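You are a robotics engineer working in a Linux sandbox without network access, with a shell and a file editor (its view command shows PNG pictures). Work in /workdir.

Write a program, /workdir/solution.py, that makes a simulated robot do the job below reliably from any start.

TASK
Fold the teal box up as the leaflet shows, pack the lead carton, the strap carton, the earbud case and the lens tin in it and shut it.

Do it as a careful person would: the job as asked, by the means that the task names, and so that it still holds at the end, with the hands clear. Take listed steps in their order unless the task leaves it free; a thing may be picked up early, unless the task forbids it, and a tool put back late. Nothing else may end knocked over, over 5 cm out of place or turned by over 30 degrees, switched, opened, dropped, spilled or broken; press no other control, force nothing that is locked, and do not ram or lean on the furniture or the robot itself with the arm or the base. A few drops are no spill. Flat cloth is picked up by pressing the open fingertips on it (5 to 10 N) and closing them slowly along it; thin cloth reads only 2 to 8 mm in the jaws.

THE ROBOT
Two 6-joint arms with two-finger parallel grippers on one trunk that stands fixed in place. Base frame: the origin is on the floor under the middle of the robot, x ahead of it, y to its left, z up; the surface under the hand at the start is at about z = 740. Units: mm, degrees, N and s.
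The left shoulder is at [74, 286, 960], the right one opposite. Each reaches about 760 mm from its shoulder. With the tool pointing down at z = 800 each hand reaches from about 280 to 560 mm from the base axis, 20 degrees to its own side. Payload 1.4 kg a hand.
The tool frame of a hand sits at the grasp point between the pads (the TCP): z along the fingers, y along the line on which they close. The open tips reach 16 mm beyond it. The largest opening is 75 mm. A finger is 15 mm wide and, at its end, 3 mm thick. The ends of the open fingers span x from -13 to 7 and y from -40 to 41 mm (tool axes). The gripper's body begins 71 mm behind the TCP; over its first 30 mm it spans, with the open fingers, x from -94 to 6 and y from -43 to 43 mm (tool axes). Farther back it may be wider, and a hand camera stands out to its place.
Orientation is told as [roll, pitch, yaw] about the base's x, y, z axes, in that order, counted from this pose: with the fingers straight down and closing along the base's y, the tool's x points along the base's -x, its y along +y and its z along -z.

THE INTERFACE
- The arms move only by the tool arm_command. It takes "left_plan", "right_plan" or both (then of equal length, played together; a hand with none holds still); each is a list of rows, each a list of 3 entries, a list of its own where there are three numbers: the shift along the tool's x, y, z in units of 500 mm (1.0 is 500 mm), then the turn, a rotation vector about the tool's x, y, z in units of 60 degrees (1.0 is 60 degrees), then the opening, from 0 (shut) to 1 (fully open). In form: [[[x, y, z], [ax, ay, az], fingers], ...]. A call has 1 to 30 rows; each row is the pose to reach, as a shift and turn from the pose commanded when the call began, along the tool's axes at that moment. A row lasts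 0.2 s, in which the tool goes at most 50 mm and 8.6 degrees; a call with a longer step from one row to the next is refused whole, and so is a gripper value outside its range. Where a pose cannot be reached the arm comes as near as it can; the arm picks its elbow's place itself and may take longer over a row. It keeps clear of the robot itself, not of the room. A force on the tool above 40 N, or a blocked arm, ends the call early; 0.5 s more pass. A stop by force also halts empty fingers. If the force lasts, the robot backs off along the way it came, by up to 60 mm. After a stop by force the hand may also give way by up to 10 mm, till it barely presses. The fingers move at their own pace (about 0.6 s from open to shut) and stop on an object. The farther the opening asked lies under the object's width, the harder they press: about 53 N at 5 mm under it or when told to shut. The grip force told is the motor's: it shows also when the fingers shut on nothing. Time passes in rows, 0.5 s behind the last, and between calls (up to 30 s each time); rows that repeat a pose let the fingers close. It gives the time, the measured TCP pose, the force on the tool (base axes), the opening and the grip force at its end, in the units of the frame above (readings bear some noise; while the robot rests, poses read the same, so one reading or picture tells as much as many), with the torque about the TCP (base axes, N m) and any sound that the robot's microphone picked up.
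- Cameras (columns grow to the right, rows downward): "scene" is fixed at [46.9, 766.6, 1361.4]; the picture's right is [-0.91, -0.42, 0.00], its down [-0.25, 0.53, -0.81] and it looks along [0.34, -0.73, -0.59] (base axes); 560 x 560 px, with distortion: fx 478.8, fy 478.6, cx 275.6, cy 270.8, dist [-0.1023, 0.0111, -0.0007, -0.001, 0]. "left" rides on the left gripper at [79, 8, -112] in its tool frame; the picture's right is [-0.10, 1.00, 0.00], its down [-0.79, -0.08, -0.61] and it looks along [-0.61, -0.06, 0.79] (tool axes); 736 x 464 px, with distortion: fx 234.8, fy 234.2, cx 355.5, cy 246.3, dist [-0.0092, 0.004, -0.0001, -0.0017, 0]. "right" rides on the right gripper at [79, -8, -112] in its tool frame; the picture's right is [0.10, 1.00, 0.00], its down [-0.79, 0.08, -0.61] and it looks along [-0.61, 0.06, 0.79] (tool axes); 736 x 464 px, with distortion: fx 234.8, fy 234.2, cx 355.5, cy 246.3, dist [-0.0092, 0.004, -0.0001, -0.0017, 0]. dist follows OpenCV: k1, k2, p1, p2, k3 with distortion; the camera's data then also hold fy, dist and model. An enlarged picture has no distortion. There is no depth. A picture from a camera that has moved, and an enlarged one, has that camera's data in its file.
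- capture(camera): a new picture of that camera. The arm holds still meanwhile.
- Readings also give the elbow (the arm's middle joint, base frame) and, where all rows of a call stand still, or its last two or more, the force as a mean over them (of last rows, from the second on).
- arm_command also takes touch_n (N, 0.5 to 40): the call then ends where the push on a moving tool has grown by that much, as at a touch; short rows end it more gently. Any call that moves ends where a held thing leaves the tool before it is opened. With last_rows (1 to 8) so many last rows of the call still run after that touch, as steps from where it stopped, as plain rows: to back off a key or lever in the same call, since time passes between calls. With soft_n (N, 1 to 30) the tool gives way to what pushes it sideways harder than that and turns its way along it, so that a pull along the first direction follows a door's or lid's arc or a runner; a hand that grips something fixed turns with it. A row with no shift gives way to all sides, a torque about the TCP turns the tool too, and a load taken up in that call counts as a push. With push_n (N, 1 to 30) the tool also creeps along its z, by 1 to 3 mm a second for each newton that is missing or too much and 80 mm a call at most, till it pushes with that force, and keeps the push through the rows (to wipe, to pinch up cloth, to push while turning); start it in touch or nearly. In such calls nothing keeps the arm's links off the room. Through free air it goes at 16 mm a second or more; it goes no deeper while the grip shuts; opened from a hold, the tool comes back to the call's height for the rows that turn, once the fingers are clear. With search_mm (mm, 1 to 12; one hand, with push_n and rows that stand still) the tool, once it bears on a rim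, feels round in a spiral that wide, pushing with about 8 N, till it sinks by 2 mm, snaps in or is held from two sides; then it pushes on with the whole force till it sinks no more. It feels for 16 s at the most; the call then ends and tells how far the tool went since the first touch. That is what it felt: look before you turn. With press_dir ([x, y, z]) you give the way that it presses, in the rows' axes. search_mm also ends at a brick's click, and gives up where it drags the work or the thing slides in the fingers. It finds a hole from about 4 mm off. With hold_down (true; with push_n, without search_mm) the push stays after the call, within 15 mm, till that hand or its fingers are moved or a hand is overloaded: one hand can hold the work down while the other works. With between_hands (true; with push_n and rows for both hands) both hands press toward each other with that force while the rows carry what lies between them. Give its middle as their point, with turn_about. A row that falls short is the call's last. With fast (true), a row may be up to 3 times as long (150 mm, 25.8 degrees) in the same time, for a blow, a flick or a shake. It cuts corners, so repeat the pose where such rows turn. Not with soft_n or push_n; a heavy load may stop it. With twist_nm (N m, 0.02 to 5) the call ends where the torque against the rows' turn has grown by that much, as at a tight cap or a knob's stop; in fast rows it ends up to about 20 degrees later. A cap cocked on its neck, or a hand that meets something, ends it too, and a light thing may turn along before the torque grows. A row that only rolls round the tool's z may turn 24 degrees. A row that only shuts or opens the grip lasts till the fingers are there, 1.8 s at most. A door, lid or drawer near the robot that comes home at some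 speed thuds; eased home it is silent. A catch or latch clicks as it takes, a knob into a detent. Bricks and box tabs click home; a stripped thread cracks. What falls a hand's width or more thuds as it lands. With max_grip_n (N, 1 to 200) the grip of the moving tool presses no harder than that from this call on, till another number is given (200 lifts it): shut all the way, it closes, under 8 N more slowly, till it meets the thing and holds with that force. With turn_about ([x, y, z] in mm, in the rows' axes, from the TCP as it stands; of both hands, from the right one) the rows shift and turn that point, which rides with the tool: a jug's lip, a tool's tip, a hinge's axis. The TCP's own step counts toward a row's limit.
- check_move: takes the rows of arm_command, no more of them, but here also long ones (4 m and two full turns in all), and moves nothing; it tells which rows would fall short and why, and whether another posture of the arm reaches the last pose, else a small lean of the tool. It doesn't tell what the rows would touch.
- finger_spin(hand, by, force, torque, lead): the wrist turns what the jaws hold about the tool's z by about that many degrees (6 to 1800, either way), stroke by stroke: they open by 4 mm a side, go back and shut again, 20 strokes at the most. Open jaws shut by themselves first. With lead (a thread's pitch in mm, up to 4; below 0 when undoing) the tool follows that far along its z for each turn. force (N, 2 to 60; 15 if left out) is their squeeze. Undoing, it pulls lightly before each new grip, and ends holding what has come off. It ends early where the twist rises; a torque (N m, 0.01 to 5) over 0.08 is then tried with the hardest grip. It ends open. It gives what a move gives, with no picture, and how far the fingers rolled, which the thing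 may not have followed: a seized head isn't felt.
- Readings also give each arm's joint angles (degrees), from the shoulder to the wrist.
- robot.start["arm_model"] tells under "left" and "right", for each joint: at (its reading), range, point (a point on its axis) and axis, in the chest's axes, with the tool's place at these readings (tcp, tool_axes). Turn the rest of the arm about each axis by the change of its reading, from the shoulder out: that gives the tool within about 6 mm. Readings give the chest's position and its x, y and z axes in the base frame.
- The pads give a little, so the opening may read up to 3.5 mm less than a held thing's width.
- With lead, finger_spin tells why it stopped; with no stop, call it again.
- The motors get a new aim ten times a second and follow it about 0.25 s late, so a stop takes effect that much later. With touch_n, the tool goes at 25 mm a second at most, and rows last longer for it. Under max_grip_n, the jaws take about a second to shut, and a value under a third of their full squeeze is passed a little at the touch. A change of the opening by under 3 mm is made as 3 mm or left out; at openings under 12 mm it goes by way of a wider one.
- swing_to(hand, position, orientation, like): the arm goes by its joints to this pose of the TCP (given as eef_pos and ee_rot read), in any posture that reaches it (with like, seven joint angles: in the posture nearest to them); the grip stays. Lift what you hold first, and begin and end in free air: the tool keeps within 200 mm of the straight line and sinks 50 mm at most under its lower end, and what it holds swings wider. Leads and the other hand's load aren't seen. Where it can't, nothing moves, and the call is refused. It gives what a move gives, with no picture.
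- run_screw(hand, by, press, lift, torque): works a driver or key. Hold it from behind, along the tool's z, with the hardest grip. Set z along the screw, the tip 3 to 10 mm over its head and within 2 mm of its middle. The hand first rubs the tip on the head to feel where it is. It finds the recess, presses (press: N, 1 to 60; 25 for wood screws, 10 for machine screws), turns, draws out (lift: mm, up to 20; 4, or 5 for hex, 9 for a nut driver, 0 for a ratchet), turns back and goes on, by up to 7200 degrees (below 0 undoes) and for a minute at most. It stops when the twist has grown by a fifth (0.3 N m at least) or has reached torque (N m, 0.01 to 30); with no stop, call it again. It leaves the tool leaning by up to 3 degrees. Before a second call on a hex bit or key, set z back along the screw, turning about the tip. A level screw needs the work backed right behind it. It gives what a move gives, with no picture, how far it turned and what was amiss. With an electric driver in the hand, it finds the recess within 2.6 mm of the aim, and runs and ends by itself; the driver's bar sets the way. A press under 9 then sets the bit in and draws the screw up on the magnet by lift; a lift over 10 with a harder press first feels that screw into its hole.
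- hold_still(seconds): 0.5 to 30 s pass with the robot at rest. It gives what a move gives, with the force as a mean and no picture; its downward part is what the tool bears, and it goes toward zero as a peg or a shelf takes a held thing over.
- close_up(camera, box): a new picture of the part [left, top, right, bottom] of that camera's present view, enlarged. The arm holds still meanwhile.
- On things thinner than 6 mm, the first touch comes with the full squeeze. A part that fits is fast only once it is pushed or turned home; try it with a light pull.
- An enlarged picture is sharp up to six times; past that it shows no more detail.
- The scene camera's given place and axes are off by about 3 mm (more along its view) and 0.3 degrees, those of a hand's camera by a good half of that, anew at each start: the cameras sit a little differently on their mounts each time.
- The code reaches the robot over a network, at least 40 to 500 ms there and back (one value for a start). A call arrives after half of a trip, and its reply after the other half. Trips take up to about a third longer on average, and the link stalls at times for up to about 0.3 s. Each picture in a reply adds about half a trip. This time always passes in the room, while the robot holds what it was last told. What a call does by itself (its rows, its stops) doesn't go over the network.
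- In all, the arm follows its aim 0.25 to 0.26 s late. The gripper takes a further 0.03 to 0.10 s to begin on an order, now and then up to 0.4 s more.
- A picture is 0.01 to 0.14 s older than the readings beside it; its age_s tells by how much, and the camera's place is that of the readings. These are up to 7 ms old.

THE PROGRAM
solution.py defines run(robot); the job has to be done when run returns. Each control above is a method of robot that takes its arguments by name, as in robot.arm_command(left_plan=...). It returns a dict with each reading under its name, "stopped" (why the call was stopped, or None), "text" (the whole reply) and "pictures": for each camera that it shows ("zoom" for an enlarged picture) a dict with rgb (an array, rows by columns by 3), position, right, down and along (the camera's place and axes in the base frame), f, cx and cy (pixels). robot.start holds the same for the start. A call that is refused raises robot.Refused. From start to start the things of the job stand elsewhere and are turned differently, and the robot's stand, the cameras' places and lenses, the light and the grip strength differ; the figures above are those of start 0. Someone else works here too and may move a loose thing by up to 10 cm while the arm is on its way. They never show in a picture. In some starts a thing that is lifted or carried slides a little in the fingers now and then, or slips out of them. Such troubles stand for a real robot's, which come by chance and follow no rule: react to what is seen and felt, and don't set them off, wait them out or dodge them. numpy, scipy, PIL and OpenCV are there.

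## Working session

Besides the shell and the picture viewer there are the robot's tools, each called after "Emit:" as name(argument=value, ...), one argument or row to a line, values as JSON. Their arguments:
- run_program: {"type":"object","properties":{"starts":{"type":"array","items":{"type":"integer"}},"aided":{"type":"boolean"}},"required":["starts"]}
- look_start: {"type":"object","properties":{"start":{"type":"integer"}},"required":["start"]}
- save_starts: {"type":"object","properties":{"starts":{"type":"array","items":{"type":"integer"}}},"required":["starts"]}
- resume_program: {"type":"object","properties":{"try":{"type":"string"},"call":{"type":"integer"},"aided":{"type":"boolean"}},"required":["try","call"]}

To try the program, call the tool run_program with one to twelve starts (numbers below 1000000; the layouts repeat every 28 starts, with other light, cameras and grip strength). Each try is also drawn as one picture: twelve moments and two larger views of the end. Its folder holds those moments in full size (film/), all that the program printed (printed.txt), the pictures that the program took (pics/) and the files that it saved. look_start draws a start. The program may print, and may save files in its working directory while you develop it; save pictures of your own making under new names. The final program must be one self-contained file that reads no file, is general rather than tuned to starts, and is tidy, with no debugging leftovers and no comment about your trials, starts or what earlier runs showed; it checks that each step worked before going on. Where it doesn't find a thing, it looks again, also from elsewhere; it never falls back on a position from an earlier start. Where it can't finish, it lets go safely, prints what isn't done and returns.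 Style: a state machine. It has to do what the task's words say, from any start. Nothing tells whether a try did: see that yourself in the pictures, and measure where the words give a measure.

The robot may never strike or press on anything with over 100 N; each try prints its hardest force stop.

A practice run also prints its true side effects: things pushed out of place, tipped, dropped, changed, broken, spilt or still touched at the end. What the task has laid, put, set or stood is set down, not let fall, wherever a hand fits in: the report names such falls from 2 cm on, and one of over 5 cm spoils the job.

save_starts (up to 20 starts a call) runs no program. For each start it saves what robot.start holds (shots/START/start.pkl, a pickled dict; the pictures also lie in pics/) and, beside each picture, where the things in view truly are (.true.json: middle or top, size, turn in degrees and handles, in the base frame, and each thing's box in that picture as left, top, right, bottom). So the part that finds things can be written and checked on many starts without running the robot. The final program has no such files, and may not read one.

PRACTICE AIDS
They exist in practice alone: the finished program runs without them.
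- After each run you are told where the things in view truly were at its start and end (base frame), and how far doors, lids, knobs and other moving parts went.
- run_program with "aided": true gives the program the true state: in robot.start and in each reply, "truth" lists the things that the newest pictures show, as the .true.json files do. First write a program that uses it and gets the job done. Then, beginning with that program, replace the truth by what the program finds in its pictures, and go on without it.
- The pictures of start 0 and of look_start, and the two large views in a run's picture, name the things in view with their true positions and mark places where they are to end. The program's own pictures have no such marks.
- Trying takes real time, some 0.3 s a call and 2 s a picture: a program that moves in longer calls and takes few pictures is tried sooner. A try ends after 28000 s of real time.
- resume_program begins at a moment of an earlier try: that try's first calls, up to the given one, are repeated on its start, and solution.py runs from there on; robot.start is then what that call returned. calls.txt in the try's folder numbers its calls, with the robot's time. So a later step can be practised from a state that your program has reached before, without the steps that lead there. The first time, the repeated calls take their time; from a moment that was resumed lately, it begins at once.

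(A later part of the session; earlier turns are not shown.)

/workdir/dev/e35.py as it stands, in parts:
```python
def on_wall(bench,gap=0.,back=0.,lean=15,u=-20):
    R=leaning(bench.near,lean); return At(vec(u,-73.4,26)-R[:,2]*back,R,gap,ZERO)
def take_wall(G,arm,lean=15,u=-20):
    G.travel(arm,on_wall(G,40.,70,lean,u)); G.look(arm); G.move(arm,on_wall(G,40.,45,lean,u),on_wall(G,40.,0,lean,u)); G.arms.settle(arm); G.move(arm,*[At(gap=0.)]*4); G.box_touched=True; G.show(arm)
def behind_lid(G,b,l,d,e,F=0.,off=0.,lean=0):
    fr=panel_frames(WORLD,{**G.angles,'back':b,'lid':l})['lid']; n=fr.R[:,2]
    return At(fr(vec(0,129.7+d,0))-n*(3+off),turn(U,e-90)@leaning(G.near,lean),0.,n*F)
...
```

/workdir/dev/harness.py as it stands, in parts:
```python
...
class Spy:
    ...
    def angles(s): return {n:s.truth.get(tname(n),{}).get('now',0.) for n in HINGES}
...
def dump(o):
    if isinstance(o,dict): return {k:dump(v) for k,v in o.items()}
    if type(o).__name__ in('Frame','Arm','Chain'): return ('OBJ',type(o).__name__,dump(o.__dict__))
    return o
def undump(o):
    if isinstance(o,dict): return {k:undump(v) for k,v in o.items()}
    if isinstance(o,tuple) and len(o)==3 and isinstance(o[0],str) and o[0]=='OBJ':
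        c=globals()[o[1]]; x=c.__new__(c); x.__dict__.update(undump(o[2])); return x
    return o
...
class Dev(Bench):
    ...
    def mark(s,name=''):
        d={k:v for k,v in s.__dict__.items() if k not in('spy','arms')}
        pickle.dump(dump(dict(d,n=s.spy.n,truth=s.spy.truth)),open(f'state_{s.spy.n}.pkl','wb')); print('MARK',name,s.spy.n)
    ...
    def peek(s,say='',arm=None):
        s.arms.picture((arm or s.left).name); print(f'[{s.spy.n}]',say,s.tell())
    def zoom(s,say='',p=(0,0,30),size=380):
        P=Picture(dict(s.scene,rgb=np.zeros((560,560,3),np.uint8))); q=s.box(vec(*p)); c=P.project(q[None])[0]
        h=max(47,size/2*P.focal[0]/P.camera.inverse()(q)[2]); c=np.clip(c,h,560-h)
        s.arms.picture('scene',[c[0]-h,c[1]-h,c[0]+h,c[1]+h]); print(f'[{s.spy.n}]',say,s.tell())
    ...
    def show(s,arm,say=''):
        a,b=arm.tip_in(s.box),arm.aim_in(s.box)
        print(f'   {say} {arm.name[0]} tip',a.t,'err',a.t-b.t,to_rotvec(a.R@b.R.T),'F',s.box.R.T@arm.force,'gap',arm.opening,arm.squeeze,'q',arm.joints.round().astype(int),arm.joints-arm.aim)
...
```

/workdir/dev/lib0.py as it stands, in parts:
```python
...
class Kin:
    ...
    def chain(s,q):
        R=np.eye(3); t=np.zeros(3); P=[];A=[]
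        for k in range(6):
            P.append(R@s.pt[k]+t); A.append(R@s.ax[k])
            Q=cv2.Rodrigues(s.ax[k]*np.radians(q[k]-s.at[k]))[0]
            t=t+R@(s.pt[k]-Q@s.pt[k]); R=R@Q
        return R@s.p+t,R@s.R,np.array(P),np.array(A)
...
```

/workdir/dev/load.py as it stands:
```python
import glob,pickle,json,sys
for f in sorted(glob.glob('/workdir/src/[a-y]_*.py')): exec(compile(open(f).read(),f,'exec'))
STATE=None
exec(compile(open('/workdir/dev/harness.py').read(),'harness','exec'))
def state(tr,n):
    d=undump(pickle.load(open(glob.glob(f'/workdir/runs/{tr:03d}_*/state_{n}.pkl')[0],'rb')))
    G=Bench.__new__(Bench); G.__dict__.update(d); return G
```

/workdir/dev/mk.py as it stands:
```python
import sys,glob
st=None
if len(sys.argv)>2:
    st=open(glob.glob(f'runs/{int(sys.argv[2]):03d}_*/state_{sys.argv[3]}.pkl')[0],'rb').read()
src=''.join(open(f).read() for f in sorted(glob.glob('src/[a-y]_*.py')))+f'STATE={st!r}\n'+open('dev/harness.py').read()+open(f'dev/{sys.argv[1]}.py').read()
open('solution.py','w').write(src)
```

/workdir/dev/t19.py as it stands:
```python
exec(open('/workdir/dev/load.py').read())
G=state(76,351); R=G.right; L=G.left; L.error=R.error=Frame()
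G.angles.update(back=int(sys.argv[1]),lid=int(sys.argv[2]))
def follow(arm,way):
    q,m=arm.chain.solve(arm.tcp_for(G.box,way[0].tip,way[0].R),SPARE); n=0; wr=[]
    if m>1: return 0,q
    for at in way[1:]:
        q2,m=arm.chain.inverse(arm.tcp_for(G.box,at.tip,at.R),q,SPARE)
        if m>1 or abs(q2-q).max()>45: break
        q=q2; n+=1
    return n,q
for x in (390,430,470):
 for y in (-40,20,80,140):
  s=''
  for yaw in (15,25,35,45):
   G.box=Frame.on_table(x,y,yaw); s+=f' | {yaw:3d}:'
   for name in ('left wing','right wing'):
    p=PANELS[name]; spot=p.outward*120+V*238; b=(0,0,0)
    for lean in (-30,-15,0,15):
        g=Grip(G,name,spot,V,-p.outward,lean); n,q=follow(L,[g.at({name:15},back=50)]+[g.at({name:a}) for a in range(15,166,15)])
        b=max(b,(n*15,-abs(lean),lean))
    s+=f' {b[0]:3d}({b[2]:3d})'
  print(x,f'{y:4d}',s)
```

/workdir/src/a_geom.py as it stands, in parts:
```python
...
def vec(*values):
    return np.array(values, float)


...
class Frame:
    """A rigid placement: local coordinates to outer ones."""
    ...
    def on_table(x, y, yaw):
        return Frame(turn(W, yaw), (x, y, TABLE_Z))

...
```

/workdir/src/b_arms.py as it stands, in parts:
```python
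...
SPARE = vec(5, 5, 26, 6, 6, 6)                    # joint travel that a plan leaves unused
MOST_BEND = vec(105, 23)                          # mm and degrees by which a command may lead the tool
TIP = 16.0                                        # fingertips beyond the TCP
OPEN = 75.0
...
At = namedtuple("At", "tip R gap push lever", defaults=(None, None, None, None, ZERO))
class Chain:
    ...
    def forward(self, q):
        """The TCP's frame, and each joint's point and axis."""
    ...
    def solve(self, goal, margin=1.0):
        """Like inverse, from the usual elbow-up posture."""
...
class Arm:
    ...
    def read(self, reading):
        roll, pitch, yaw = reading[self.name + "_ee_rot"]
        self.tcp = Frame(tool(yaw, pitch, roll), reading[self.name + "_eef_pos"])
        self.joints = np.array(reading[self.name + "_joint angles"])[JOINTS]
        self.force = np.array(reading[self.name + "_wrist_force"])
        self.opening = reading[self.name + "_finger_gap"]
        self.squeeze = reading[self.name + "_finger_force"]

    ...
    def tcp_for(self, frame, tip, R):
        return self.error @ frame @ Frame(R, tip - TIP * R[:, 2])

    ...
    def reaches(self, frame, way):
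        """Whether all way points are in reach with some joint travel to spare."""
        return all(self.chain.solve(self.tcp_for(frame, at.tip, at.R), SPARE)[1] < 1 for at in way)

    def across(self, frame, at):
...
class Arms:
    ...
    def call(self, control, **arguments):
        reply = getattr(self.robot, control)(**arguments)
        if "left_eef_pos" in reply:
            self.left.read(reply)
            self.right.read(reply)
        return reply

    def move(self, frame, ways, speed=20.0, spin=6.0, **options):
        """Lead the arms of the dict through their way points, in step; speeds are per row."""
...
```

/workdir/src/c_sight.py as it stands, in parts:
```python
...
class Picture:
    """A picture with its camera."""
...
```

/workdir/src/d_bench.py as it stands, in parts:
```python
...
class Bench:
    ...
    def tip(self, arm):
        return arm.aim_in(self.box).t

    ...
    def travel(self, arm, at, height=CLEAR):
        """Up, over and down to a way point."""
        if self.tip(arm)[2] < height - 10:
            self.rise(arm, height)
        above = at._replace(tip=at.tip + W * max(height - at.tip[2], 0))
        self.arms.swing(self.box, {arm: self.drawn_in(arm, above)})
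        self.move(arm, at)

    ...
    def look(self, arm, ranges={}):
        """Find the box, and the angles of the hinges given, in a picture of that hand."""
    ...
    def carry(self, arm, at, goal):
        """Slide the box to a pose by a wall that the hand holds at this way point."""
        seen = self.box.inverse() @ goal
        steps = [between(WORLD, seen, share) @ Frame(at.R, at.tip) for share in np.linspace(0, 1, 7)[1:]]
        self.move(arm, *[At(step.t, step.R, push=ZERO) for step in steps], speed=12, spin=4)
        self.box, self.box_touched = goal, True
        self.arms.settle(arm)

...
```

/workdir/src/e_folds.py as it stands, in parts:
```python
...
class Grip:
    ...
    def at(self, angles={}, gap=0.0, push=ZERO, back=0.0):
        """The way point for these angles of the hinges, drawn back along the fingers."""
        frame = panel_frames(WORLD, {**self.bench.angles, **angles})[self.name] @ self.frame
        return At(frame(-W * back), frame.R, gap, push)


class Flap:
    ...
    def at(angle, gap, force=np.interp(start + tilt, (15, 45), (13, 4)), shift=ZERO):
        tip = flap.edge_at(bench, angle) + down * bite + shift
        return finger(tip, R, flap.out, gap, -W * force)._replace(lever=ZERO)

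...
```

```bash
cd /workdir; cat > dev/t20.py <<'E'
exec(open('/workdir/dev/load.py').read())
import re,collections
G=state(76,351); L=G.left
out=pickle.load(open(glob.glob('runs/078*/survey.pkl')[0],'rb'))
why=collections.Counter(); bad=[]; good=[]
for qs,txt in out:
    m=re.search(r'\(row (\d+): ([^;)]*)',txt)
    if not m: good+=qs; why[txt[:30]]+=1; continue
    n=int(m.group(1)); why[m.group(2)]+=1; good+=qs[:n-1]; bad.append((qs[n-1],m.group(2)))
print(why)
for q,w in sorted(bad,key=lambda b:b[0][0]):
    t,p,a=L.chain.forward(q); print(q.round().astype(int),'tcp',t.t.round().astype(int),'wr',p[4].round().astype(int),'cam',t(vec(79,8,-112)).round().astype(int),w[-14:])
good=np.array(good); print(good.min(0),good.max(0))
pickle.dump((good,bad),open('tmp/sv.pkl','wb'))
E
python3 dev/t20.py
```

```text
Counter({'every row is in reach': 180, "the arm would meet the robot's body": 75, 'joint 4 at its end (1 is at the shoulder': 4, 'the arm would meet the other arm': 1})
[-32  47 145  79  25  61] tcp [246 219 910] wr [186 379 850] cam [296 339 956] e robot's body
[-28   0 143  45  63   7] tcp [222 295 853] wr [273 415 986] cam [141 309 963] e robot's body
[-26  33 134  65  59  55] tcp [205 241 853] wr [276 407 878] cam [265 277 971] e robot's body
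[-25  -3 146  60  74  62] tcp [183 266 866] wr [251 389 981] cam [203 239 999] e robot's body
[-24 -27 163  18  77 -27] tcp [232 359 825] wr [ 224  374 1009] cam [110 377 886] e robot's body
[-21  21 142  24  59 -16] tcp [245 290 772] wr [314 395 909] cam [158 346 863] e robot's body
[-19   4 138  69  68 -52] tcp [155 301 874] wr [280 377 984] cam [124 401 963] e robot's body
[-17  -3 141  57  85  65] tcp [205 288 859] wr [ 282  370 1000] cam [214 230 983] e robot's body
[ -9 -21 145  79  40  66] tcp [167 162 987] wr [ 227  326 1034] cam [ 176  204 1117] e robot's body
[ -6  -2 141  55  82  43] tcp [194 261 860] wr [297 324 998] cam [164 226 989] e robot's body
[ -6  31 127  66  59  27] tcp [201 211 861] wr [338 328 902] cam [221 246 992] e robot's body
[ -3  -6 149  45  83  68] tcp [199 244 834] wr [275 309 983] cam [183 188 958] e robot's body
[ -1  -5 140  54  77 -12] tcp [194 274 864] wr [ 300  303 1014] cam [134 322 978] e robot's body
[  1  35 132  61  31 -21] tcp [188 164 866] wr [317 298 872] cam [162 279 937] e robot's body
[  1 -12 138  54  40 -16] tcp [214 179 932] wr [ 298  296 1049] cam [142 285 981] e robot's body
[  9  11 144  45 121 -30] tcp [194 385 844] wr [295 262 938] cam [174 370 979] e robot's body
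[ 10 -12 136  68 129  35] tcp [191 364 924] wr [ 281  262 1048] cam [121 274 999] e robot's body
[ 19  26 125  64  69  11] tcp [173 190 850] wr [341 205 927] cam [180 223 983] e robot's body
[ 21   5 138  61  66 -65] tcp [166 228 850] wr [290 212 981] cam [212 332 927] e robot's body
[ 21   8 136  57  42 -87] tcp [185 150 856] wr [304 206 975] cam [242 274 868] e robot's body
[ 22  48 161 -81  18 105] tcp [201  59 850] wr [274 215 878] cam [161 165 927] e robot's body
[ 22  11 135  78 123   7] tcp [163 352 924] wr [277 212 970] cam [ 145  291 1046] e robot's body
[ 23  -9 156  39 112 -61] tcp [208 344 837] wr [238 224 970] cam [202 374 971] e robot's body
[ 23  -7 145  67 106 -53] tcp [165 342 889] wr [245 220 999] cam [ 191  368 1022] e robot's body
[ 27  27 139  23 121   8] tcp [253 291 759] wr [312 173 890] cam [170 266 866] e robot's body
[ 27  12 137  61 116 -30] tcp [201 331 872] wr [281 187 954] cam [ 201  323 1009] e robot's body
[ 27  27 143  14 129   2] tcp [268 307 763] wr [304 174 888] cam [174 282 860] e robot's body
[ 28  17 129  60  59 -49] tcp [171 178 846] wr [314 167 959] cam [211 284 923] e robot's body
[ 29  41 121  82 101 -15] tcp [163 291 879] wr [302 168 875] cam [229 263 996] e robot's body
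[ 29  34 144 -27  32  30] tcp [227  35 793] wr [331 153 890] cam [172 154 833] e robot's body
[ 31 -16 135  76 118  16] tcp [174 309 940] wr [ 241  191 1067] cam [  96  281 1049] e robot's body
[ 32 -12 150  32  82 -31] tcp [207 207 829] wr [ 250  181 1007] cam [173 302 922] e robot's body
[ 32 -22 141  46  74  -6] tcp [191 168 900] wr [ 248  183 1077] cam [130 261 980] e robot's body
[ 32 -14 144  49 125  33] tcp [226 283 878] wr [ 249  180 1030] cam [116 242 948] e robot's body
[  33   48  122  -57   25 -102] tcp [397 -80 843] wr [396  80 913] cam [495  15 858] t the shoulder
[ 34 -22 135  72 140  42] tcp [218 323 963] wr [ 228  187 1085] cam [ 103  262 1006] e robot's body
[ 35  25 122  71  98 -16] tcp [191 251 866] wr [305 126 943] cam [ 211  254 1002] e robot's body
[ 36  42 120  60 102  87] tcp [188 197 760] wr [311 117 859] cam [172  84 837] e robot's body
[ 36  33 160 -58  90  48] tcp [296  87 740] wr [259 154 906] cam [167 116 777] e robot's body
[ 39   2 135  65 112  24] tcp [180 262 883] wr [ 255  142 1003] cam [112 234 999] e robot's body
[ 42  21 132  26 129  34] tcp [301 196 798] wr [298  84 945] cam [181 171 860] e robot's body
[ 44  32 125  72 120 -45] tcp [234 286 872] wr [261 107 901] cam [279 239 993] e robot's body
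[  45   50  124   74  139 -109] tcp [289 288 822] wr [238 123 827] cam [355 169 837] e robot's body
[ 47  13 139  57 129 -52] tcp [249 290 883] wr [229 119 944] cam [ 253  259 1016] e robot's body
[ 49  18 134  51 104 -47] tcp [215 234 825] wr [242  93 939] cam [243 253 958] e robot's body
[ 49   4 141  70 134  58] tcp [182 296 892] wr [204 136 974] cam [ 77 229 949] e robot's body
[ 49  33 122  17  29 -82] tcp [190 -41 793] wr [303  19 917] cam [293  49 778] e robot's body
[ 50   9 155  58 140 -78] tcp [229 341 896] wr [166 175 918] cam [257 254 999] e robot's body
[ 51   6 143  74 120 -17] tcp [168 319 917] wr [189 140 964] cam [ 157  284 1049] e robot's body
[ 52  39 126  77 133  33] tcp [201 276 876] wr [222  93 876] cam [129 200 965] e robot's body
[ 52  28 158   0 155 -17] tcp [258 300 815] wr [188 136 867] cam [148 298 897] e robot's body
[ 53  15 144  32 124 -53] tcp [258 239 823] wr [213  96 927] cam [244 248 959] e robot's body
[  54   -5  141   -5   17 -100] tcp [142 -61 986] wr [ 233   63 1069] cam [273 -21 976] t the shoulder
[ 54  17 154 -48  53  80] tcp [148 -55 874] wr [222  74 972] cam [ 81  50 931] e robot's body
[ 56  22 142  -4 117   3] tcp [279 107 763] wr [233  45 932] cam [178 171 830] e robot's body
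[ 56  30 147  19 143 -53] tcp [276 254 814] wr [194 100 866] cam [232 232 943] e robot's body
[ 58  -4 152  33 130  77] tcp [213 194 820] wr [178 112 975] cam [ 90 147 858] e robot's body
[  58   32  116   80  139 -108] tcp [315 182 898] wr [224  37 929] cam [345  63 959] t the shoulder
[ 59  16 162  -3 137 -97] tcp [284 225 817] wr [168 123 901] cam [261 205 951] e robot's body
[ 59  48 136 -72  69  39] tcp [ 219 -128  772] wr [236   7 895] cam [147 -12 756] e robot's body
[ 60  41 131 -72  50  16] tcp [ 192 -166  850] wr [241 -18 951] cam [191 -43 789] e robot's body
[ 62  36 141  -4 141 -52] tcp [306 162 779] wr [199  40 864] cam [239 191 896] e robot's body
[ 63  59 104 -68  41 -46] tcp [ 227 -263  829] wr [ 264 -103  910] cam [ 325 -179  782] e robot's body
[ 68  35 104  72 113 -28] tcp [225 119 864] wr [201 -44 947] cam [ 223  112 1001] e robot's body
[ 68  10 151 -16 112 -26] tcp [245  59 801] wr [164  45 967] cam [196 172 862] e robot's body
[ 68  44 129 -75  79  11] tcp [ 216 -199  841] wr [198 -46 945] cam [185 -81 778] e robot's body
[ 69  28 133  -9 136   3] tcp [292  29 795] wr [187 -28 938] cam [180 103 827] e robot's body
[ 69  23 128  79 110  -8] tcp [154 235 903] wr [154  53 941] cam [ 146  195 1035] e robot's body
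[ 71  38 125  32 132 -30] tcp [255 122 787] wr [167 -15 872] cam [205 142 913] e robot's body
[ 72  49 103  74 141 -23] tcp [267 116 859] wr [173 -44 867] cam [215  74 979] e robot's body
[72 47 86  5 86 18] tcp [ 210 -245  816] wr [ 217 -187  993] cam [ 160 -120  846] e robot's body
[ 73  42 115   9 134 -70] tcp [309 -13 790] wr [179 -85 891] cam [272  30 915] e robot's body
[ 75  75  75 -52 106   3] tcp [ 279 -340  770] wr [ 198 -209  874] cam [ 222 -233  706] e robot's body
[ 76 -15 155  17 120 -29] tcp [207 128 861] wr [ 114   86 1015] cam [165 229 944] e robot's body
[ 76  -8 150  44 133 -28] tcp [213 214 886] wr [110  95 985] cam [ 158  254 1006] e robot's body
[ 78  12 121  11 103  68] tcp [ 145 -118  889] wr [ 137  -62 1060] cam [ 37 -53 942] e robot's body
[ 81  45  85  75 135 -11] tcp [232   7 885] wr [ 128 -132  951] cam [ 166   26 1004] e robot's body
[ 82  33 114  -4 148 -53] tcp [272 -80 887] wr [ 117 -118  974] cam [201  14 957] e robot's body
[ 83  47  90  82 154 -72] tcp [271 -22 926] wr [ 112 -106  919] cam [ 212  -91 1029] t the shoulder
[ 92  44  84  -3 142 -79] tcp [ 199 -252  960] wr [  42 -217 1038] cam [ 163 -138 1029]  the other arm
[ -39.5  -28.7   72.7  -84.7   12.1 -109.9] [ 94.3  71.4 170.   84.6 167.  106.3]
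```

```bash
cd /workdir; cat > dev/t21.py <<'E'
exec(open('/workdir/dev/load.py').read())
from scipy.optimize import minimize
G=state(76,351); L=G.left
good,bad=pickle.load(open('tmp/sv.pkl','rb')); bad=np.array([b for b,w in bad if 'body' in w]+[vec(-49,10,134,76,28,-44)])
def geo(qs):
    r=[]
    for q in qs:
        t,p,a=L.chain.forward(q); r.append(np.vstack([t.t,t(vec(0,0,-100)),t(vec(79,8,-112)),t(vec(-80,0,-90)),p[4],p[3],p[2],p[1]]))
    return np.array(r)
g,b=geo(good),geo(bad)
def seg(P,a,c):
    d=c-a; s=np.clip(((P-a)*d).sum(-1)/(d*d).sum(-1),0,1); return np.linalg.norm(P-a-s[...,None]*d,axis=-1)
for nm,X in(('good',g),('bad',b)):
    print(nm)
    for k,n in enumerate(('tcp','mid','cam','corner','wr')):
        print('  ',n,'to shoulder',np.percentile(np.linalg.norm(X[:,k]-X[:,7],axis=1),(0,1,5,50,90,100)).round(),'upper',np.percentile(seg(X[:,k],X[:,7],X[:,6]),(0,1,5,50,90,100)).round(),'x',np.percentile(X[:,k,0],(0,1,5,50,90,100)).round())
for k,n in enumerate(('tcp','mid')):
  for R in (200,220,240,260):
    for xx in (200,230,260):
        f=lambda X:(np.linalg.norm(X[:,k]-X[:,7],axis=1)<R)|(X[:,k,0]<xx)
        print(n,R,xx,f(b).mean().round(2),f(g).mean().round(2))
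E
python3 dev/t21.py
```

```text
good
   tcp to shoulder [105. 142. 175. 257. 385. 678.] upper [105. 142. 175. 256. 376. 497.] x [132. 180. 219. 311. 394. 529.]
   mid to shoulder [112. 144. 176. 248. 336. 581.] upper [107. 141. 169. 230. 308. 403.] x [116. 186. 222. 304. 363. 465.]
   cam to shoulder [ 64.  99. 133. 196. 308. 580.] upper [ 51.  85. 112. 169. 278. 450.] x [ 62. 131. 169. 240. 325. 523.]
   corner to shoulder [115. 187. 228. 314. 395. 589.] upper [115. 187. 227. 298. 358. 408.] x [ 75. 185. 254. 371. 423. 515.]
   wr to shoulder [162. 208. 244. 336. 390. 520.] upper [162. 204. 238. 294. 320. 336.] x [ 34. 177. 251. 373. 423. 507.]
bad
   tcp to shoulder [101. 107. 115. 200. 415. 684.] upper [101. 107. 115. 200. 400. 481.] x [145. 148. 161. 211. 279. 309.]
   mid to shoulder [103. 106. 118. 175. 354. 588.] upper [ 99. 105. 113. 169. 328. 392.] x [112. 138. 155. 212. 244. 278.]
   cam to shoulder [ 57.  59.  61. 156. 332. 594.] upper [ 45.  50.  56. 151. 315. 435.] x [ 37.  67.  95. 177. 259. 355.]
   corner to shoulder [103. 107. 142. 226. 401. 588.] upper [103. 107. 142. 226. 329. 407.] x [141. 144. 162. 237. 291. 334.]
   wr to shoulder [150. 162. 173. 239. 354. 515.] upper [150. 161. 173. 234. 299. 335.] x [110. 113. 135. 242. 308. 341.]
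tcp 200 200 0.58 0.14
tcp 200 230 0.72 0.15
tcp 200 260 0.83 0.19
tcp 220 200 0.63 0.26
tcp 220 230 0.74 0.27
tcp 220 260 0.83 0.3
tcp 240 200 0.67 0.41
tcp 240 230 0.76 0.41
tcp 240 260 0.83 0.43
tcp 260 200 0.72 0.52
tcp 260 230 0.8 0.53
tcp 260 260 0.86 0.54
mid 200 200 0.75 0.12
mid 200 230 0.87 0.13
mid 200 260 0.97 0.17
mid 220 200 0.79 0.21
mid 220 230 0.89 0.22
mid 220 260 0.97 0.24
mid 240 200 0.79 0.38
mid 240 230 0.89 0.39
mid 240 260 0.97 0.41
mid 260 200 0.86 0.62
mid 260 230 0.93 0.63
mid 260 260 0.99 0.64
```

```bash
cd /workdir; cat >> dev/t21.py <<'E'
im=np.full((900,1000,3),255,np.uint8)
for k,ox in ((1,0),(0,500)):
    f=lambda P:(int(ox+P[0]),int(520-P[1]))
    for X in g: cv2.circle(im,f(X[k]),1,(0,170,0),-1)
    for X in b: cv2.circle(im,f(X[k]),3,(0,0,255),-1)
    for x in range(0,500,100): cv2.line(im,(ox+x,0),(ox+x,900),(200,200,200))
    for y in range(-300,501,100): cv2.line(im,(ox,520-y),(ox+500,520-y),(200,200,200))
cv2.imwrite('tmp/a.png',im[:850])
# hand as spheres; body as: shoulder column capsule + trunk box
def pts(qs):
    r=[]
    for q in qs:
        t,p,a=L.chain.forward(q); r.append(np.vstack([t.t,t(vec(0,0,-50)),t(vec(0,0,-100)),t(vec(0,0,-150)),p[4],p[3],p[2],p[1]]))
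    return np.array(r)
g,b=pts(good),pts(bad)
def feats(X): 
    return np.min(np.linalg.norm(X[:,:4,:2]-vec(60,300),axis=-1),1), X[:,1:5,0].min(1)
for R in (150,165,180,195):
    print(R,[(xx,(((feats(b)[0]<R)|(feats(b)[1]<xx)).mean()).round(2),(((feats(g)[0]<R)|(feats(g)[1]<xx)).mean()).round(2)) for xx in (180,200,220,240)])
E
python3 dev/t21.py | tail -4
```

```text
150 [(180, np.float64(0.54), np.float64(0.03)), (200, np.float64(0.68), np.float64(0.05)), (220, np.float64(0.86), np.float64(0.08)), (240, np.float64(0.97), np.float64(0.14))]
165 [(180, np.float64(0.63), np.float64(0.05)), (200, np.float64(0.76), np.float64(0.06)), (220, np.float64(0.87), np.float64(0.09)), (240, np.float64(0.97), np.float64(0.14))]
180 [(180, np.float64(0.71), np.float64(0.08)), (200, np.float64(0.82), np.float64(0.09)), (220, np.float64(0.89), np.float64(0.11)), (240, np.float64(0.99), np.float64(0.14))]
195 [(180, np.float64(0.8), np.float64(0.12)), (200, np.float64(0.89), np.float64(0.13)), (220, np.float64(0.93), np.float64(0.15)), (240, np.float64(0.99), np.float64(0.17))]
```

View /workdir/tmp/a.png

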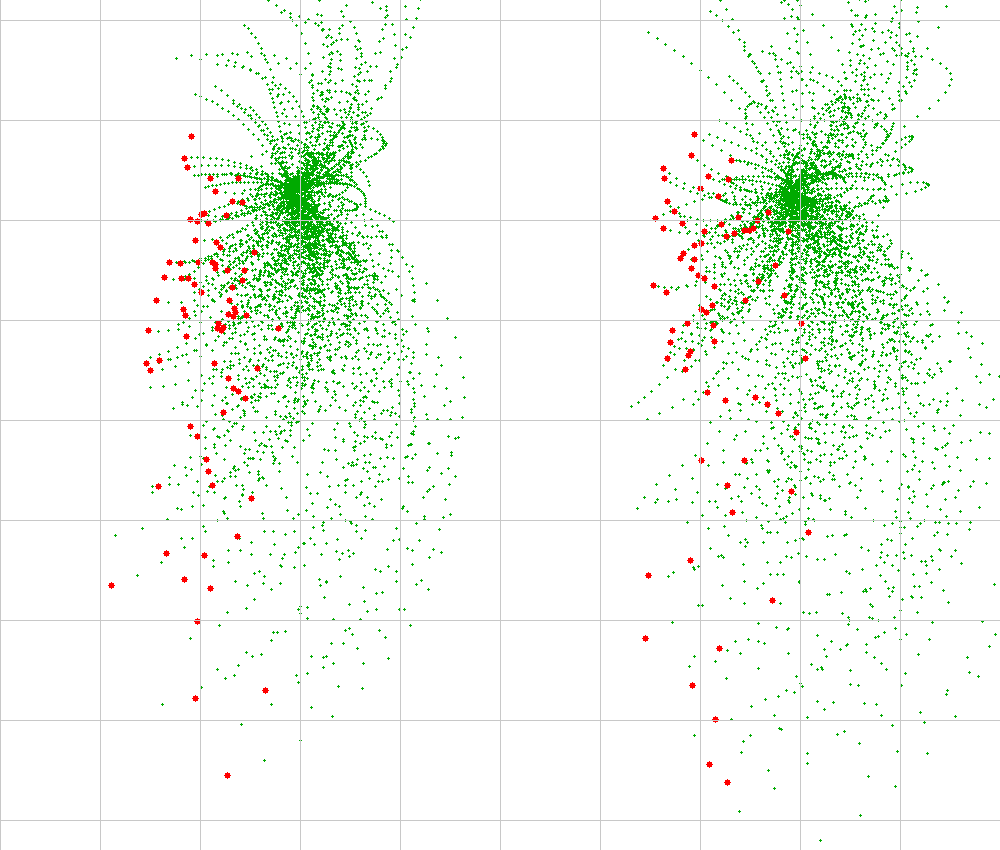

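```bash
cd /workdir; cat > dev/t22.py <<'E'
exec(open('/workdir/dev/load.py').read())
from scipy.optimize import differential_evolution
G=state(76,351); L=G.left
good,bad=pickle.load(open('tmp/sv.pkl','rb')); bad=np.array([b for b,w in bad if 'body' in w]+[vec(-49,10,134,76,28,-44)])
def pts(qs):
    r=[]
    for q in qs:
        t,p,a=L.chain.forward(q); r.append(np.vstack([t.t,t(vec(0,0,-50)),t(vec(0,0,-100)),t(vec(79,8,-112)),t(vec(-60,0,-90)),p[4],p[3]]))
    return np.array(r)
g,b=pts(good),pts(bad)
def margin(X,p): 
    x=X[...,0]+p[7]*np.maximum(p[8]-X[...,2],0)
    return np.minimum((x-p[:7]).min(1),np.linalg.norm(X[:,:5]-vec(80,300,960),axis=-1).min(1)-p[9])
def cost(p): return (margin(b,p)>0).mean()*.6+(margin(g,p)<0).mean()
r=differential_evolution(cost,[(0,260)]*7+[(0,1),(750,1000),(0,200)],maxiter=120,seed=1,popsize=12)
print(r.x,(margin(b,r.x)>0).mean(),(margin(g,r.x)<0).mean())
E
timeout 500 python3 dev/t22.py
```

```text
[202.  210.3 162.6 181.3 230.6 201.1  49.8   0.4 812.7  73.8] 0.0 0.10314830157415078
```

```bash
cd /workdir; python3 - <<'E'
import re
s=open('src/b_arms.py').read()
s=s.replace('''TIP = 16.0 ''','''HULL = vec((0, 0, 0), (79, 0, -112), (-60, 0, -90), (0, 0, -185))   # TCP, camera, gripper, wrist
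STAND = vec(205, 180, 230, 200)                   # how near in x these may come to the robot's stand
TIP = 16.0 ''')
s=s.replace('''        """Whether all way points are in reach with some joint travel to spare."""
        return all(self.chain.solve(self.tcp_for(frame, at.tip, at.R), SPARE)[1] < 1 for at in way)
''','''        """Whether all way points are in reach, clear of the stand and with some joint travel to spare."""
        goals = [self.tcp_for(frame, at.tip, at.R) for at in way]
        return all(self.clear(goal) for goal in goals) and all(self.chain.solve(goal, SPARE)[1] < 1 for goal in goals)

    @staticmethod
    def clear(tcp):
        x, _, z = tcp(HULL).T
        return (x + 0.4 * np.maximum(812 - z, 0) > STAND).all()
''')
open('src/b_arms.py','w').write(s)
s=open('dev/t19.py').read()
s=s.replace("if m>1: return 0,q","if m>1 or not arm.clear(arm.chain.forward(q)[0]): return 0,q").replace("if m>1 or abs","if m>1 or not arm.clear(arm.chain.forward(q2)[0]) or abs").replace("(390,430,470)","(410,440,470,500)").replace("(-40,20,80,140)","(-60,-20,20,80)").replace("(15,25,35,45)","(5,15,25,35)")
open('dev/t19.py','w').write(s)
E
python3 dev/t19.py 42 15;echo; python3 dev/t19.py 45 30
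```

```text
410  -60  |   5:   0(  0) 120( 15) |  15:   0(  0) 150(  0) |  25:   0(  0) 165(  0) |  35:   0(  0) 165(  0)
410  -20  |   5:   0(  0) 120( 15) |  15:   0(  0) 135(  0) |  25:   0(  0) 165(-15) |  35:   0(  0) 165(  0)
410   20  |   5:   0(  0) 105( 15) |  15:   0(  0) 135(  0) |  25:   0(  0) 150(  0) |  35:   0(  0) 165(  0)
410   80  |   5:   0(  0) 105( 15) |  15:   0(  0) 120(  0) |  25:   0(  0) 135(  0) |  35:   0(  0) 150(  0)
440  -60  |   5:   0(  0) 120( 15) |  15:   0(  0) 150(  0) |  25:   0(  0) 165(-15) |  35:   0(  0) 165(  0)
440  -20  |   5:   0(  0) 120( 15) |  15:   0(  0) 135(  0) |  25:   0(  0) 150(  0) |  35:   0(  0) 165(  0)
440   20  |   5:   0(  0) 105( 15) |  15:   0(  0) 135(  0) |  25:   0(  0) 150(  0) |  35:   0(  0) 165(-15)
440   80  |   5:   0(  0) 105( 15) |  15:   0(  0) 105( 15) |  25:   0(  0) 135(  0) |  35:   0(  0) 150(  0)
470  -60  |   5:   0(  0) 120( 15) |  15: 165(  0) 135( 15) |  25: 165( 15) 150(  0) |  35:   0(  0) 165(  0)
470  -20  |   5:   0(  0) 120( 15) |  15:   0(  0) 120( 15) |  25:   0(  0) 150(  0) |  35:   0(  0) 165(  0)
470   20  |   5:   0(  0) 105( 15) |  15:   0(  0) 120( 15) |  25:   0(  0) 135(  0) |  35:   0(  0) 165(-15)
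470   80  |   5:   0(  0)   0(  0) |  15:   0(  0) 105( 15) |  25:   0(  0) 135(  0) |  35:   0(  0) 150(  0)
500  -60  |   5: 105(-30)   0(  0) |  15: 165(-15) 135( 15) |  25: 165(  0) 150(  0) |  35: 165( 15) 165(  0)
500  -20  |   5:   0(  0)   0(  0) |  15: 165(-15) 120( 15) |  25: 165(  0) 150(  0) |  35: 165( 15) 165(  0)
500   20  |   5:   0(  0)   0(  0) |  15:   0(  0) 120( 15) |  25: 165(  0) 135(  0) |  35: 165( 15) 150(  0)
500   80  |   5:   0(  0)   0(  0) |  15:   0(  0) 105( 15) |  25:   0(  0) 120( 15) |  35:   0(  0) 150(  0)

410  -60  |   5:   0(  0) 135( 15) |  15:   0(  0) 150( 15) |  25:   0(  0) 165(  0) |  35:   0(  0) 165(  0)
410  -20  |   5:   0(  0) 120( 15) |  15:   0(  0) 135( 15) |  25:   0(  0) 165(  0) |  35:   0(  0) 165(  0)
410   20  |   5:   0(  0) 120( 15) |  15:   0(  0) 135( 15) |  25:   0(  0) 150(  0) |  35:   0(  0) 165(  0)
410   80  |   5:   0(  0) 120( 15) |  15:   0(  0) 120( 15) |  25:   0(  0) 150(  0) |  35:   0(  0) 150(  0)
440  -60  |   5:   0(  0)   0(  0) |  15: 165( 15) 135( 15) |  25: 165( 15) 150( 15) |  35:   0(  0) 165(  0)
440  -20  |   5:   0(  0)   0(  0) |  15:   0(  0) 135( 15) |  25: 165( 15) 150(  0) |  35:   0(  0) 165(  0)
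440   20  |   5:   0(  0) 120( 15) |  15:   0(  0) 135( 15) |  25: 165( 15) 150(  0) |  35:   0(  0) 165(  0)
440   80  |   5:   0(  0) 120( 15) |  15:   0(  0) 120( 15) |  25:   0(  0) 135(  0) |  35:   0(  0) 150(  0)
470  -60  |   5: 105(-15)   0(  0) |  15: 165(  0)   0(  0) |  25: 165(  0) 150( 15) |  35: 165(  0) 165(  0)
470  -20  |   5:   0(  0)   0(  0) |  15: 165(  0) 135( 15) |  25: 165(  0) 150( 15) |  35: 165(  0) 165(  0)
470   20  |   5:   0(  0)   0(  0) |  15:   0(  0) 135( 15) |  25: 165(  0) 135( 15) |  35: 165(  0) 165(  0)
470   80  |   5:   0(  0)   0(  0) |  15:   0(  0) 120( 15) |  25: 165(  0) 135( 15) |  35: 165(  0) 150(  0)
500  -60  |   5:  75(-30)   0(  0) |  15: 165(  0)   0(  0) |  25: 165(  0) 150( 15) |  35: 165(  0) 165( 15)
500  -20  |   5:  75(-30)   0(  0) |  15: 165(  0)   0(  0) |  25: 165(  0) 150( 15) |  35: 165(  0) 150( 15)
500   20  |   5:   0(  0)   0(  0) |  15: 165(-15)   0(  0) |  25: 165(  0) 135( 15) |  35: 165(  0) 150( 15)
500   80  |   5:   0(  0)   0(  0) |  15:  90(-30)   0(  0) |  25: 165(  0) 135( 15) |  35: 165(  0) 150( 15)
```

```bash
cd /workdir; cat > dev/t23.py <<'E'
exec(open('/workdir/dev/load.py').read())
exec(open('/workdir/dev/e35.py').read())
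G=state(76,351); R=G.right; L=G.left; L.error=R.error=Frame()
def way(lean,e0,shut):
    a=behind_lid(G,32,0,135,e0,off=18,lean=lean); out=a._replace(tip=a.tip-a.R[:,2]*70)
    w=[(35,0,135,e0),(50,5,120,e0),(70,15,80,25),(90,28,45,30)]
    if shut: w+=[(90,50,70,50),(90,70,90,60),(90,90,110,60)]
    return [out,out._replace(tip=out.tip+W*60),a]+[behind_lid(G,*x,lean=lean) for x in w]
for x in (390,420,450,480):
 for y in (-60,-20,20,60):
  s=''
  for yaw in (-15,0,15,25):
   G.box=Frame.on_table(x,y,yaw); s+=f' | {yaw:3d}:'
   s+=''.join('#' if L.reaches(G.box,way(l,22,1)) else '+' if L.reaches(G.box,way(l,22,0)) else '.' for l in (0,15,30,45))
   s+=' '+''.join('r' if R.reaches(G.box,[on_wall(G,lean=l,u=0),on_wall(G,back=70,lean=l,u=0)]) else '.' for l in (0,15,30))
  print(x,f'{y:4d}',s)
E
python3 dev/t23.py; python3 - <<'E'
import json,glob
for s in (0,3,6,14,26):
    t=json.load(open(glob.glob(f'/workdir/shots/{s}/pics/*scene.true.json')[0]))
    t=t if isinstance(t,list) else t.get('things',t)
    print(s,[(x['name'],x.get('centre')) for x in t if 'teal' not in x['name'] and 'goal' not in x['name']])
E
```

```text
390  -60  | -15:..## rrr |   0:.##. rrr |  15:#... rrr |  25:.... rrr
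390  -20  | -15:..## rrr |   0:.##. rrr |  15:#... rrr |  25:.... rrr
390   20  | -15:...# rrr |   0:..#. rrr |  15:.... rrr |  25:.... .rr
390   60  | -15:...# rrr |   0:..#. rrr |  15:.... .rr |  25:.... .rr
420  -60  | -15:..## rrr |   0:.### rrr |  15:##.. rrr |  25:.... rrr
420  -20  | -15:..## rrr |   0:.### rrr |  15:##.. rrr |  25:.... .rr
420   20  | -15:...# rrr |   0:..## rrr |  15:.#.. .rr |  25:.... .rr
420   60  | -15:...# rrr |   0:..## .rr |  15:.#.. .rr |  25:.... .rr
450  -60  | -15:..## rrr |   0:.### rrr |  15:##.. .rr |  25:#... .rr
450  -20  | -15:..## rrr |   0:.### rrr |  15:##.. .rr |  25:#... .rr
450   20  | -15:...# rrr |   0:..## .rr |  15:.#.. .rr |  25:#... .rr
450   60  | -15:...# .rr |   0:..## .rr |  15:.#.. .rr |  25:#... .rr
480  -60  | -15:..## rrr |   0:.### .rr |  15:+##. .rr |  25:##.. .rr
480  -20  | -15:..## .rr |   0:.### .rr |  15:###. .rr |  25:##.. .rr
480   20  | -15:...# .rr |   0:..## .rr |  15:.##. .rr |  25:##.. .rr
480   60  | -15:...# .rr |   0:..## .rr |  15:.##. ..r |  25:##.. ..r
0 [('lead carton', [417.0, -174.0, 750.0]), ('strap carton', [302.0, -185.0, 748.0]), ('earbud case', [382.0, -249.0, 750.0]), ('lens tin', [555.0, -209.0, 749.0])]
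3 [('lead carton', [380.0, -137.0, 750.0]), ('strap carton', [336.0, -39.0, 748.0]), ('earbud case', [280.0, 82.0, 750.0]), ('lens tin', [660.0, -38.0, 749.0])]
6 [('lead carton', [549.0, -358.0, 750.0]), ('strap carton', [432.0, -143.0, 748.0]), ('earbud case', [495.0, -219.0, 750.0]), ('lens tin', [621.0, -219.0, 749.0])]
14 [('lead carton', [452.0, -122.0, 750.0]), ('strap carton', [648.0, -208.0, 748.0]), ('earbud case', [765.0, -116.0, 750.0]), ('lens tin', [535.0, -136.0, 749.0])]
26 [('lead carton', [348.0, -240.0, 750.0]), ('strap carton', [307.0, -84.0, 748.0]), ('earbud case', [502.0, -375.0, 750.0]), ('lens tin', [497.0, -198.0, 749.0]), ('yellow lead', [337.0, -535.0, 742.0]), ('small yellow plug', [457.0, -511.0, 744.0])]
```

```bash
cd /workdir; sed -n '1,7p' dev/e35.py > dev/e37.py; cat >> dev/e37.py <<'E'
def present(G,arm,x,y,yaw,lean=15):
    G.carry(arm,on_wall(G,lean=lean,u=0),Frame.on_table(x,y,yaw)); G.move(arm,At(push=-W*10))
def run(robot):
    G=Dev(robot); R=G.right; L=G.left; G.angles.update(back=32,lid=0)
    take_wall(G,R,15,0); present(G,R,420,-20,0); G.mark()
    bl=lambda *x,**k: behind_lid(G,*x,lean=30,**k)
    a=bl(32,0,135,20,off=18); out=a._replace(tip=a.tip-a.R[:,2]*90)
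    G.travel(L,out,190); G.zoom(p=(0,80,60),size=480)
    try: G.look(L,{'back':(15,60)})
    except Trouble as e: print(e)
    G.move(L,a)
    for w in ([(35,0,135,20,0),(50,5,120,22,1)],[(70,15,80,25,2)],[(80,21,60,28,3),(90,28,45,30,4)]):
        G.move(L,*[bl(*x) for x in w],speed=10); G.show(L); G.peek(str(w[-1]),R)
    G.zoom(p=(0,80,60),size=480); G.arms.call('hold_still',seconds=6); G.peek('held',R)
    G.move(L,*[bl(*x) for x in [(70,20,70,25,1),(50,15,100,22,0),(35,8,125,20,0)]],speed=14)
    G.move(L,At(G.tip(L)-a.R[:,2]*100)); G.angles.update(back=42,lid=15); G.arms.call('hold_still',seconds=3); G.peek('free',R);G.zoom(p=(0,80,60),size=480); G.mark()
E
python3 dev/mk.py e37 76 351
```

```text
(no output)
```

Emit:
resume_program(
  try="076_start26",
  call=351,
  aided=true,
)

```text
start 26: the program crashed; ended at 670 s after 3 calls; force stops 0; side effects: none; picture: runs/079_start26/film.png
truly, at the start (base frame, mm): teal box middle [451.0, 101.0, 741.0], turned 1.0 degrees; lead carton middle [348.0, -240.0, 750.0], turned 31.0 degrees; teal box inside top [451.0, 102.0, 743.0], turned 1.0 degrees; strap carton middle [307.0, -84.0, 748.0], turned 18.0 degrees; earbud case middle [502.0, -375.0, 750.0], turned 60.0 degrees; lens tin middle [497.0, -198.0, 749.0], turned 52.0 degrees; teal box left front ear middle [331.0, -5.0, 741.0], turned to -0.0 degrees (shut 90.0, open 0.0); teal box left side middle [328.0, 98.0, 741.0], turned to 0.0 degrees (shut 90.0, open 0.0); teal box front wall middle [454.0, -3.0, 741.0], turned to -0.0 degrees (shut 90.0, open 0.0); teal box left back ear middle [326.0, 200.0, 741.0], turned to 0.0 degrees (shut 90.0, open 0.0); teal box wall top middle [455.0, -32.0, 741.0], turned to -0.0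 degrees (shut 90.0, open 0.0); teal box inner wall middle [455.0, -62.0, 741.0], turned to -0.0 degrees (shut 90.0, open 0.0); teal box back wall middle [449.0, 204.0, 741.0], turned to -0.0 degrees (shut 90.0, open 0.0); yellow lead middle [337.0, -535.0, 742.0]; small yellow plug middle [457.0, -511.0, 744.0], turned -90.0 degrees; teal box left lid wing middle [334.0, 302.0, 741.0], turned to 0.0 degrees (shut 90.0, open 0.0)
truly, at the end (base frame, mm): teal box middle [377.0, 2.0, 741.0], turned -6.0 degrees; lead carton middle [348.0, -240.0, 750.0], turned 31.0 degrees; teal box inside top [377.0, 4.0, 743.0], turned -6.0 degrees; strap carton middle [234.0, -187.0, 748.0], turned -9.0 degrees; earbud case middle [502.0, -375.0, 750.0], turned 60.0 degrees; lens tin middle [497.0, -198.0, 749.0], turned 52.0 degrees; teal box wall top middle [369.0, -71.0, 795.0], turned to 86.5 degrees (shut 90.0, open 0.0); teal box inner wall middle [370.0, -67.0, 769.0], turned to 92.7 degrees (shut 90.0, open 0.0); teal box front wall middle [369.0, -75.0, 768.0], turned to 89.5 degrees (shut 90.0, open 0.0); teal box left front ear middle [302.0, -64.0, 768.0], turned to 89.6 degrees (shut 90.0, open 0.0); teal box left side middle [281.0, 12.0, 768.0], turned to 89.3 degrees (shut 90.0, open 0.0); teal box right side middle [474.0, -9.0, 768.0], turned to 89.2 degrees (shut 90.0, open 0.0); teal box left back ear middle [318.0, 83.0, 768.0], turned to 87.3 degrees (shut 90.0, open 0.0); teal box lid flap middle [406.0, 262.0, 858.0], turned to 0.1 degrees (shut 90.0, open 0.0); teal box right back ear middle [453.0, 70.0, 768.0], turned to 84.4 degrees (shut 90.0, open 0.0); teal box back wall middle [388.0, 100.0, 756.0], turned to 32.5 degrees (shut 90.0, open 0.0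)
truly, parts that move: teal box left front ear turns from 90 (shut) to 0 (open) degrees: -0 at the start, -0 to 89.6 on the way, 89.6 at the end; teal box left side turns from 90 (shut) to 0 (open) degrees: 0 at the start, 0 to 89.3 on the way, 89.3 at the end; teal box front wall turns from 90 (shut) to 0 (open) degrees: -0 at the start, -0 to 89.5 on the way, 89.5 at the end; teal box left back ear turns from 90 (shut) to 0 (open) degrees: 0 at the start, 0 to 87.3 on the way, 87.3 at the end; teal box wall top turns from 90 (shut) to 0 (open) degrees: -0 at the start, -0 to 86.5 on the way, 86.5 at the end; teal box inner wall turns from 90 (shut) to 0 (open) degrees: -0 at the start, -0 to 92.7 on the way, 92.7 at the end; teal box back wall turns from 90 (shut) to 0 (open) degrees: -0 at the start, -0 to 32.5 on the way, 32.5 at the end; teal box left lid wing turns from 90 (shut) to 0 (open) degrees: 0 at the start, 0 to 0.2 on the way, 0.2 at the end
[354] r 85 0.41  | true front=90 top=86 inner=93 back=32 LS=89 LFE=90 LBE=87 RS=89 RBE=84 [377   2 741] -6.0 
Traceback (most recent call last):
  File "solution.py", line 1077, in run
    take_wall(G,R,15,0); present(G,R,420,-20,0); G.mark()
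    ~~~~~~~~~^^^^^^^^^^
  File "solution.py", line 1069, in take_wall
    G.travel(arm,on_wall(G,40.,70,lean,u)); G.look(arm); G.move(arm,on_wall(G,40.,45,lean,u),on_wall(G,40.,0,lean,u)); G.arms.settle(arm); G.move(arm,*[At(gap=0.)]*4); G.box_touched=True; G.show(arm)
                                            ~~~~~~^^^^^
  File "solution.py", line 1044, in look
    try: return Bench.look(s,arm,ranges,**k)
                ~~~~~~~~~~^^^^^^^^^^^^^^^^^^
  File "solution.py", line 698, in look
    raise Trouble(f"the {arm.name} hand does not see the box as expected")
<run_path>.Trouble: the right hand does not see the box as expected
```

```bash
cd /workdir; python3 -c "
import cv2
im=cv2.imread('runs/079_start26/fit_354.jpg'); cv2.imwrite('tmp/a.png',cv2.resize(im,None,fx=.75,fy=.75,interpolation=cv2.INTER_AREA))"
```

```text
(no output)
```

View /workdir/tmp/a.png

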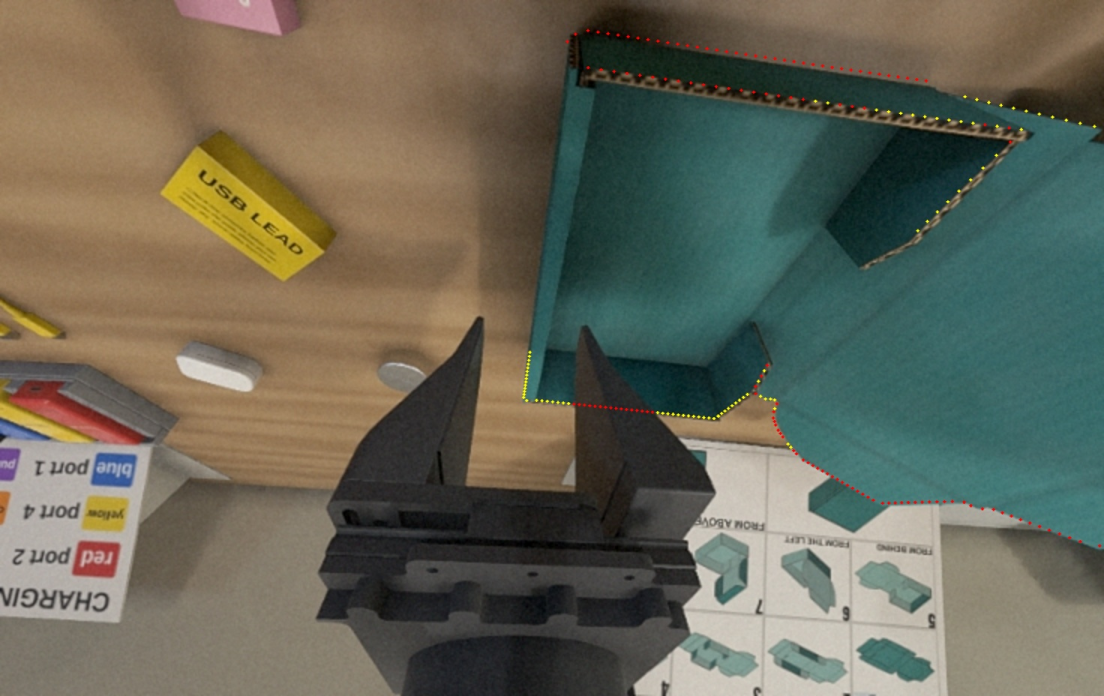

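```bash
cd /workdir; ls runs/*/look_*.pkl | wc -l; ls runs/*/look_*.pkl | awk -F/ '{print $2}' | uniq -c | awk '{printf "%s:%s ",$2,$1}'; cat > dev/t24.py <<'E'
exec(open('/workdir/dev/load.py').read())
d=undump(pickle.load(open('runs/079_start26/look_354.pkl','rb')))
P=Picture(d['data']); print(P.dist, d['data'].keys())
im=cv2.resize(P.rgb[10:130,360:760,::-1],None,fx=3.5,fy=3.5,interpolation=cv2.INTER_CUBIC)
t=cv2.resize(np.clip(P.teal[10:130,360:760]*120+100,0,255).astype(np.uint8),None,fx=3.5,fy=3.5,interpolation=cv2.INTER_CUBIC)
cv2.imwrite('tmp/a.png',np.vstack([((im/255.)**.6*255).astype(np.uint8),cv2.cvtColor(t,cv2.COLOR_GRAY2BGR)]))
E
python3 dev/t24.py
```

```text
95
037_start26:1 038_start26:6 039_start26:2 040_start26:2 041_start26:7 042_start26:5 043_start26:1 044_start26:4 045_start26:3 046_start26:1 050_start26:4 051_start26:1 052_start26:1 053_start26:1 054_start26:2 055_start26:5 056_start26:5 057_start26:2 058_start26:6 059_start26:1 060_start26:9 061_start26:5 062_start26:1 063_start26:8 065_start26:1 066_start26:1 067_start26:1 071_start26:2 073_start26:1 074_start26:1 075_start26:1 076_start26:2 077_start26:1 079_start26:1 [-0.  0. -0. -0.  0.] dict_keys(['position', 'right', 'down', 'along', 'f', 'cx', 'cy', 'fy', 'dist', 'model', 'age_s', 'rgb'])
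```

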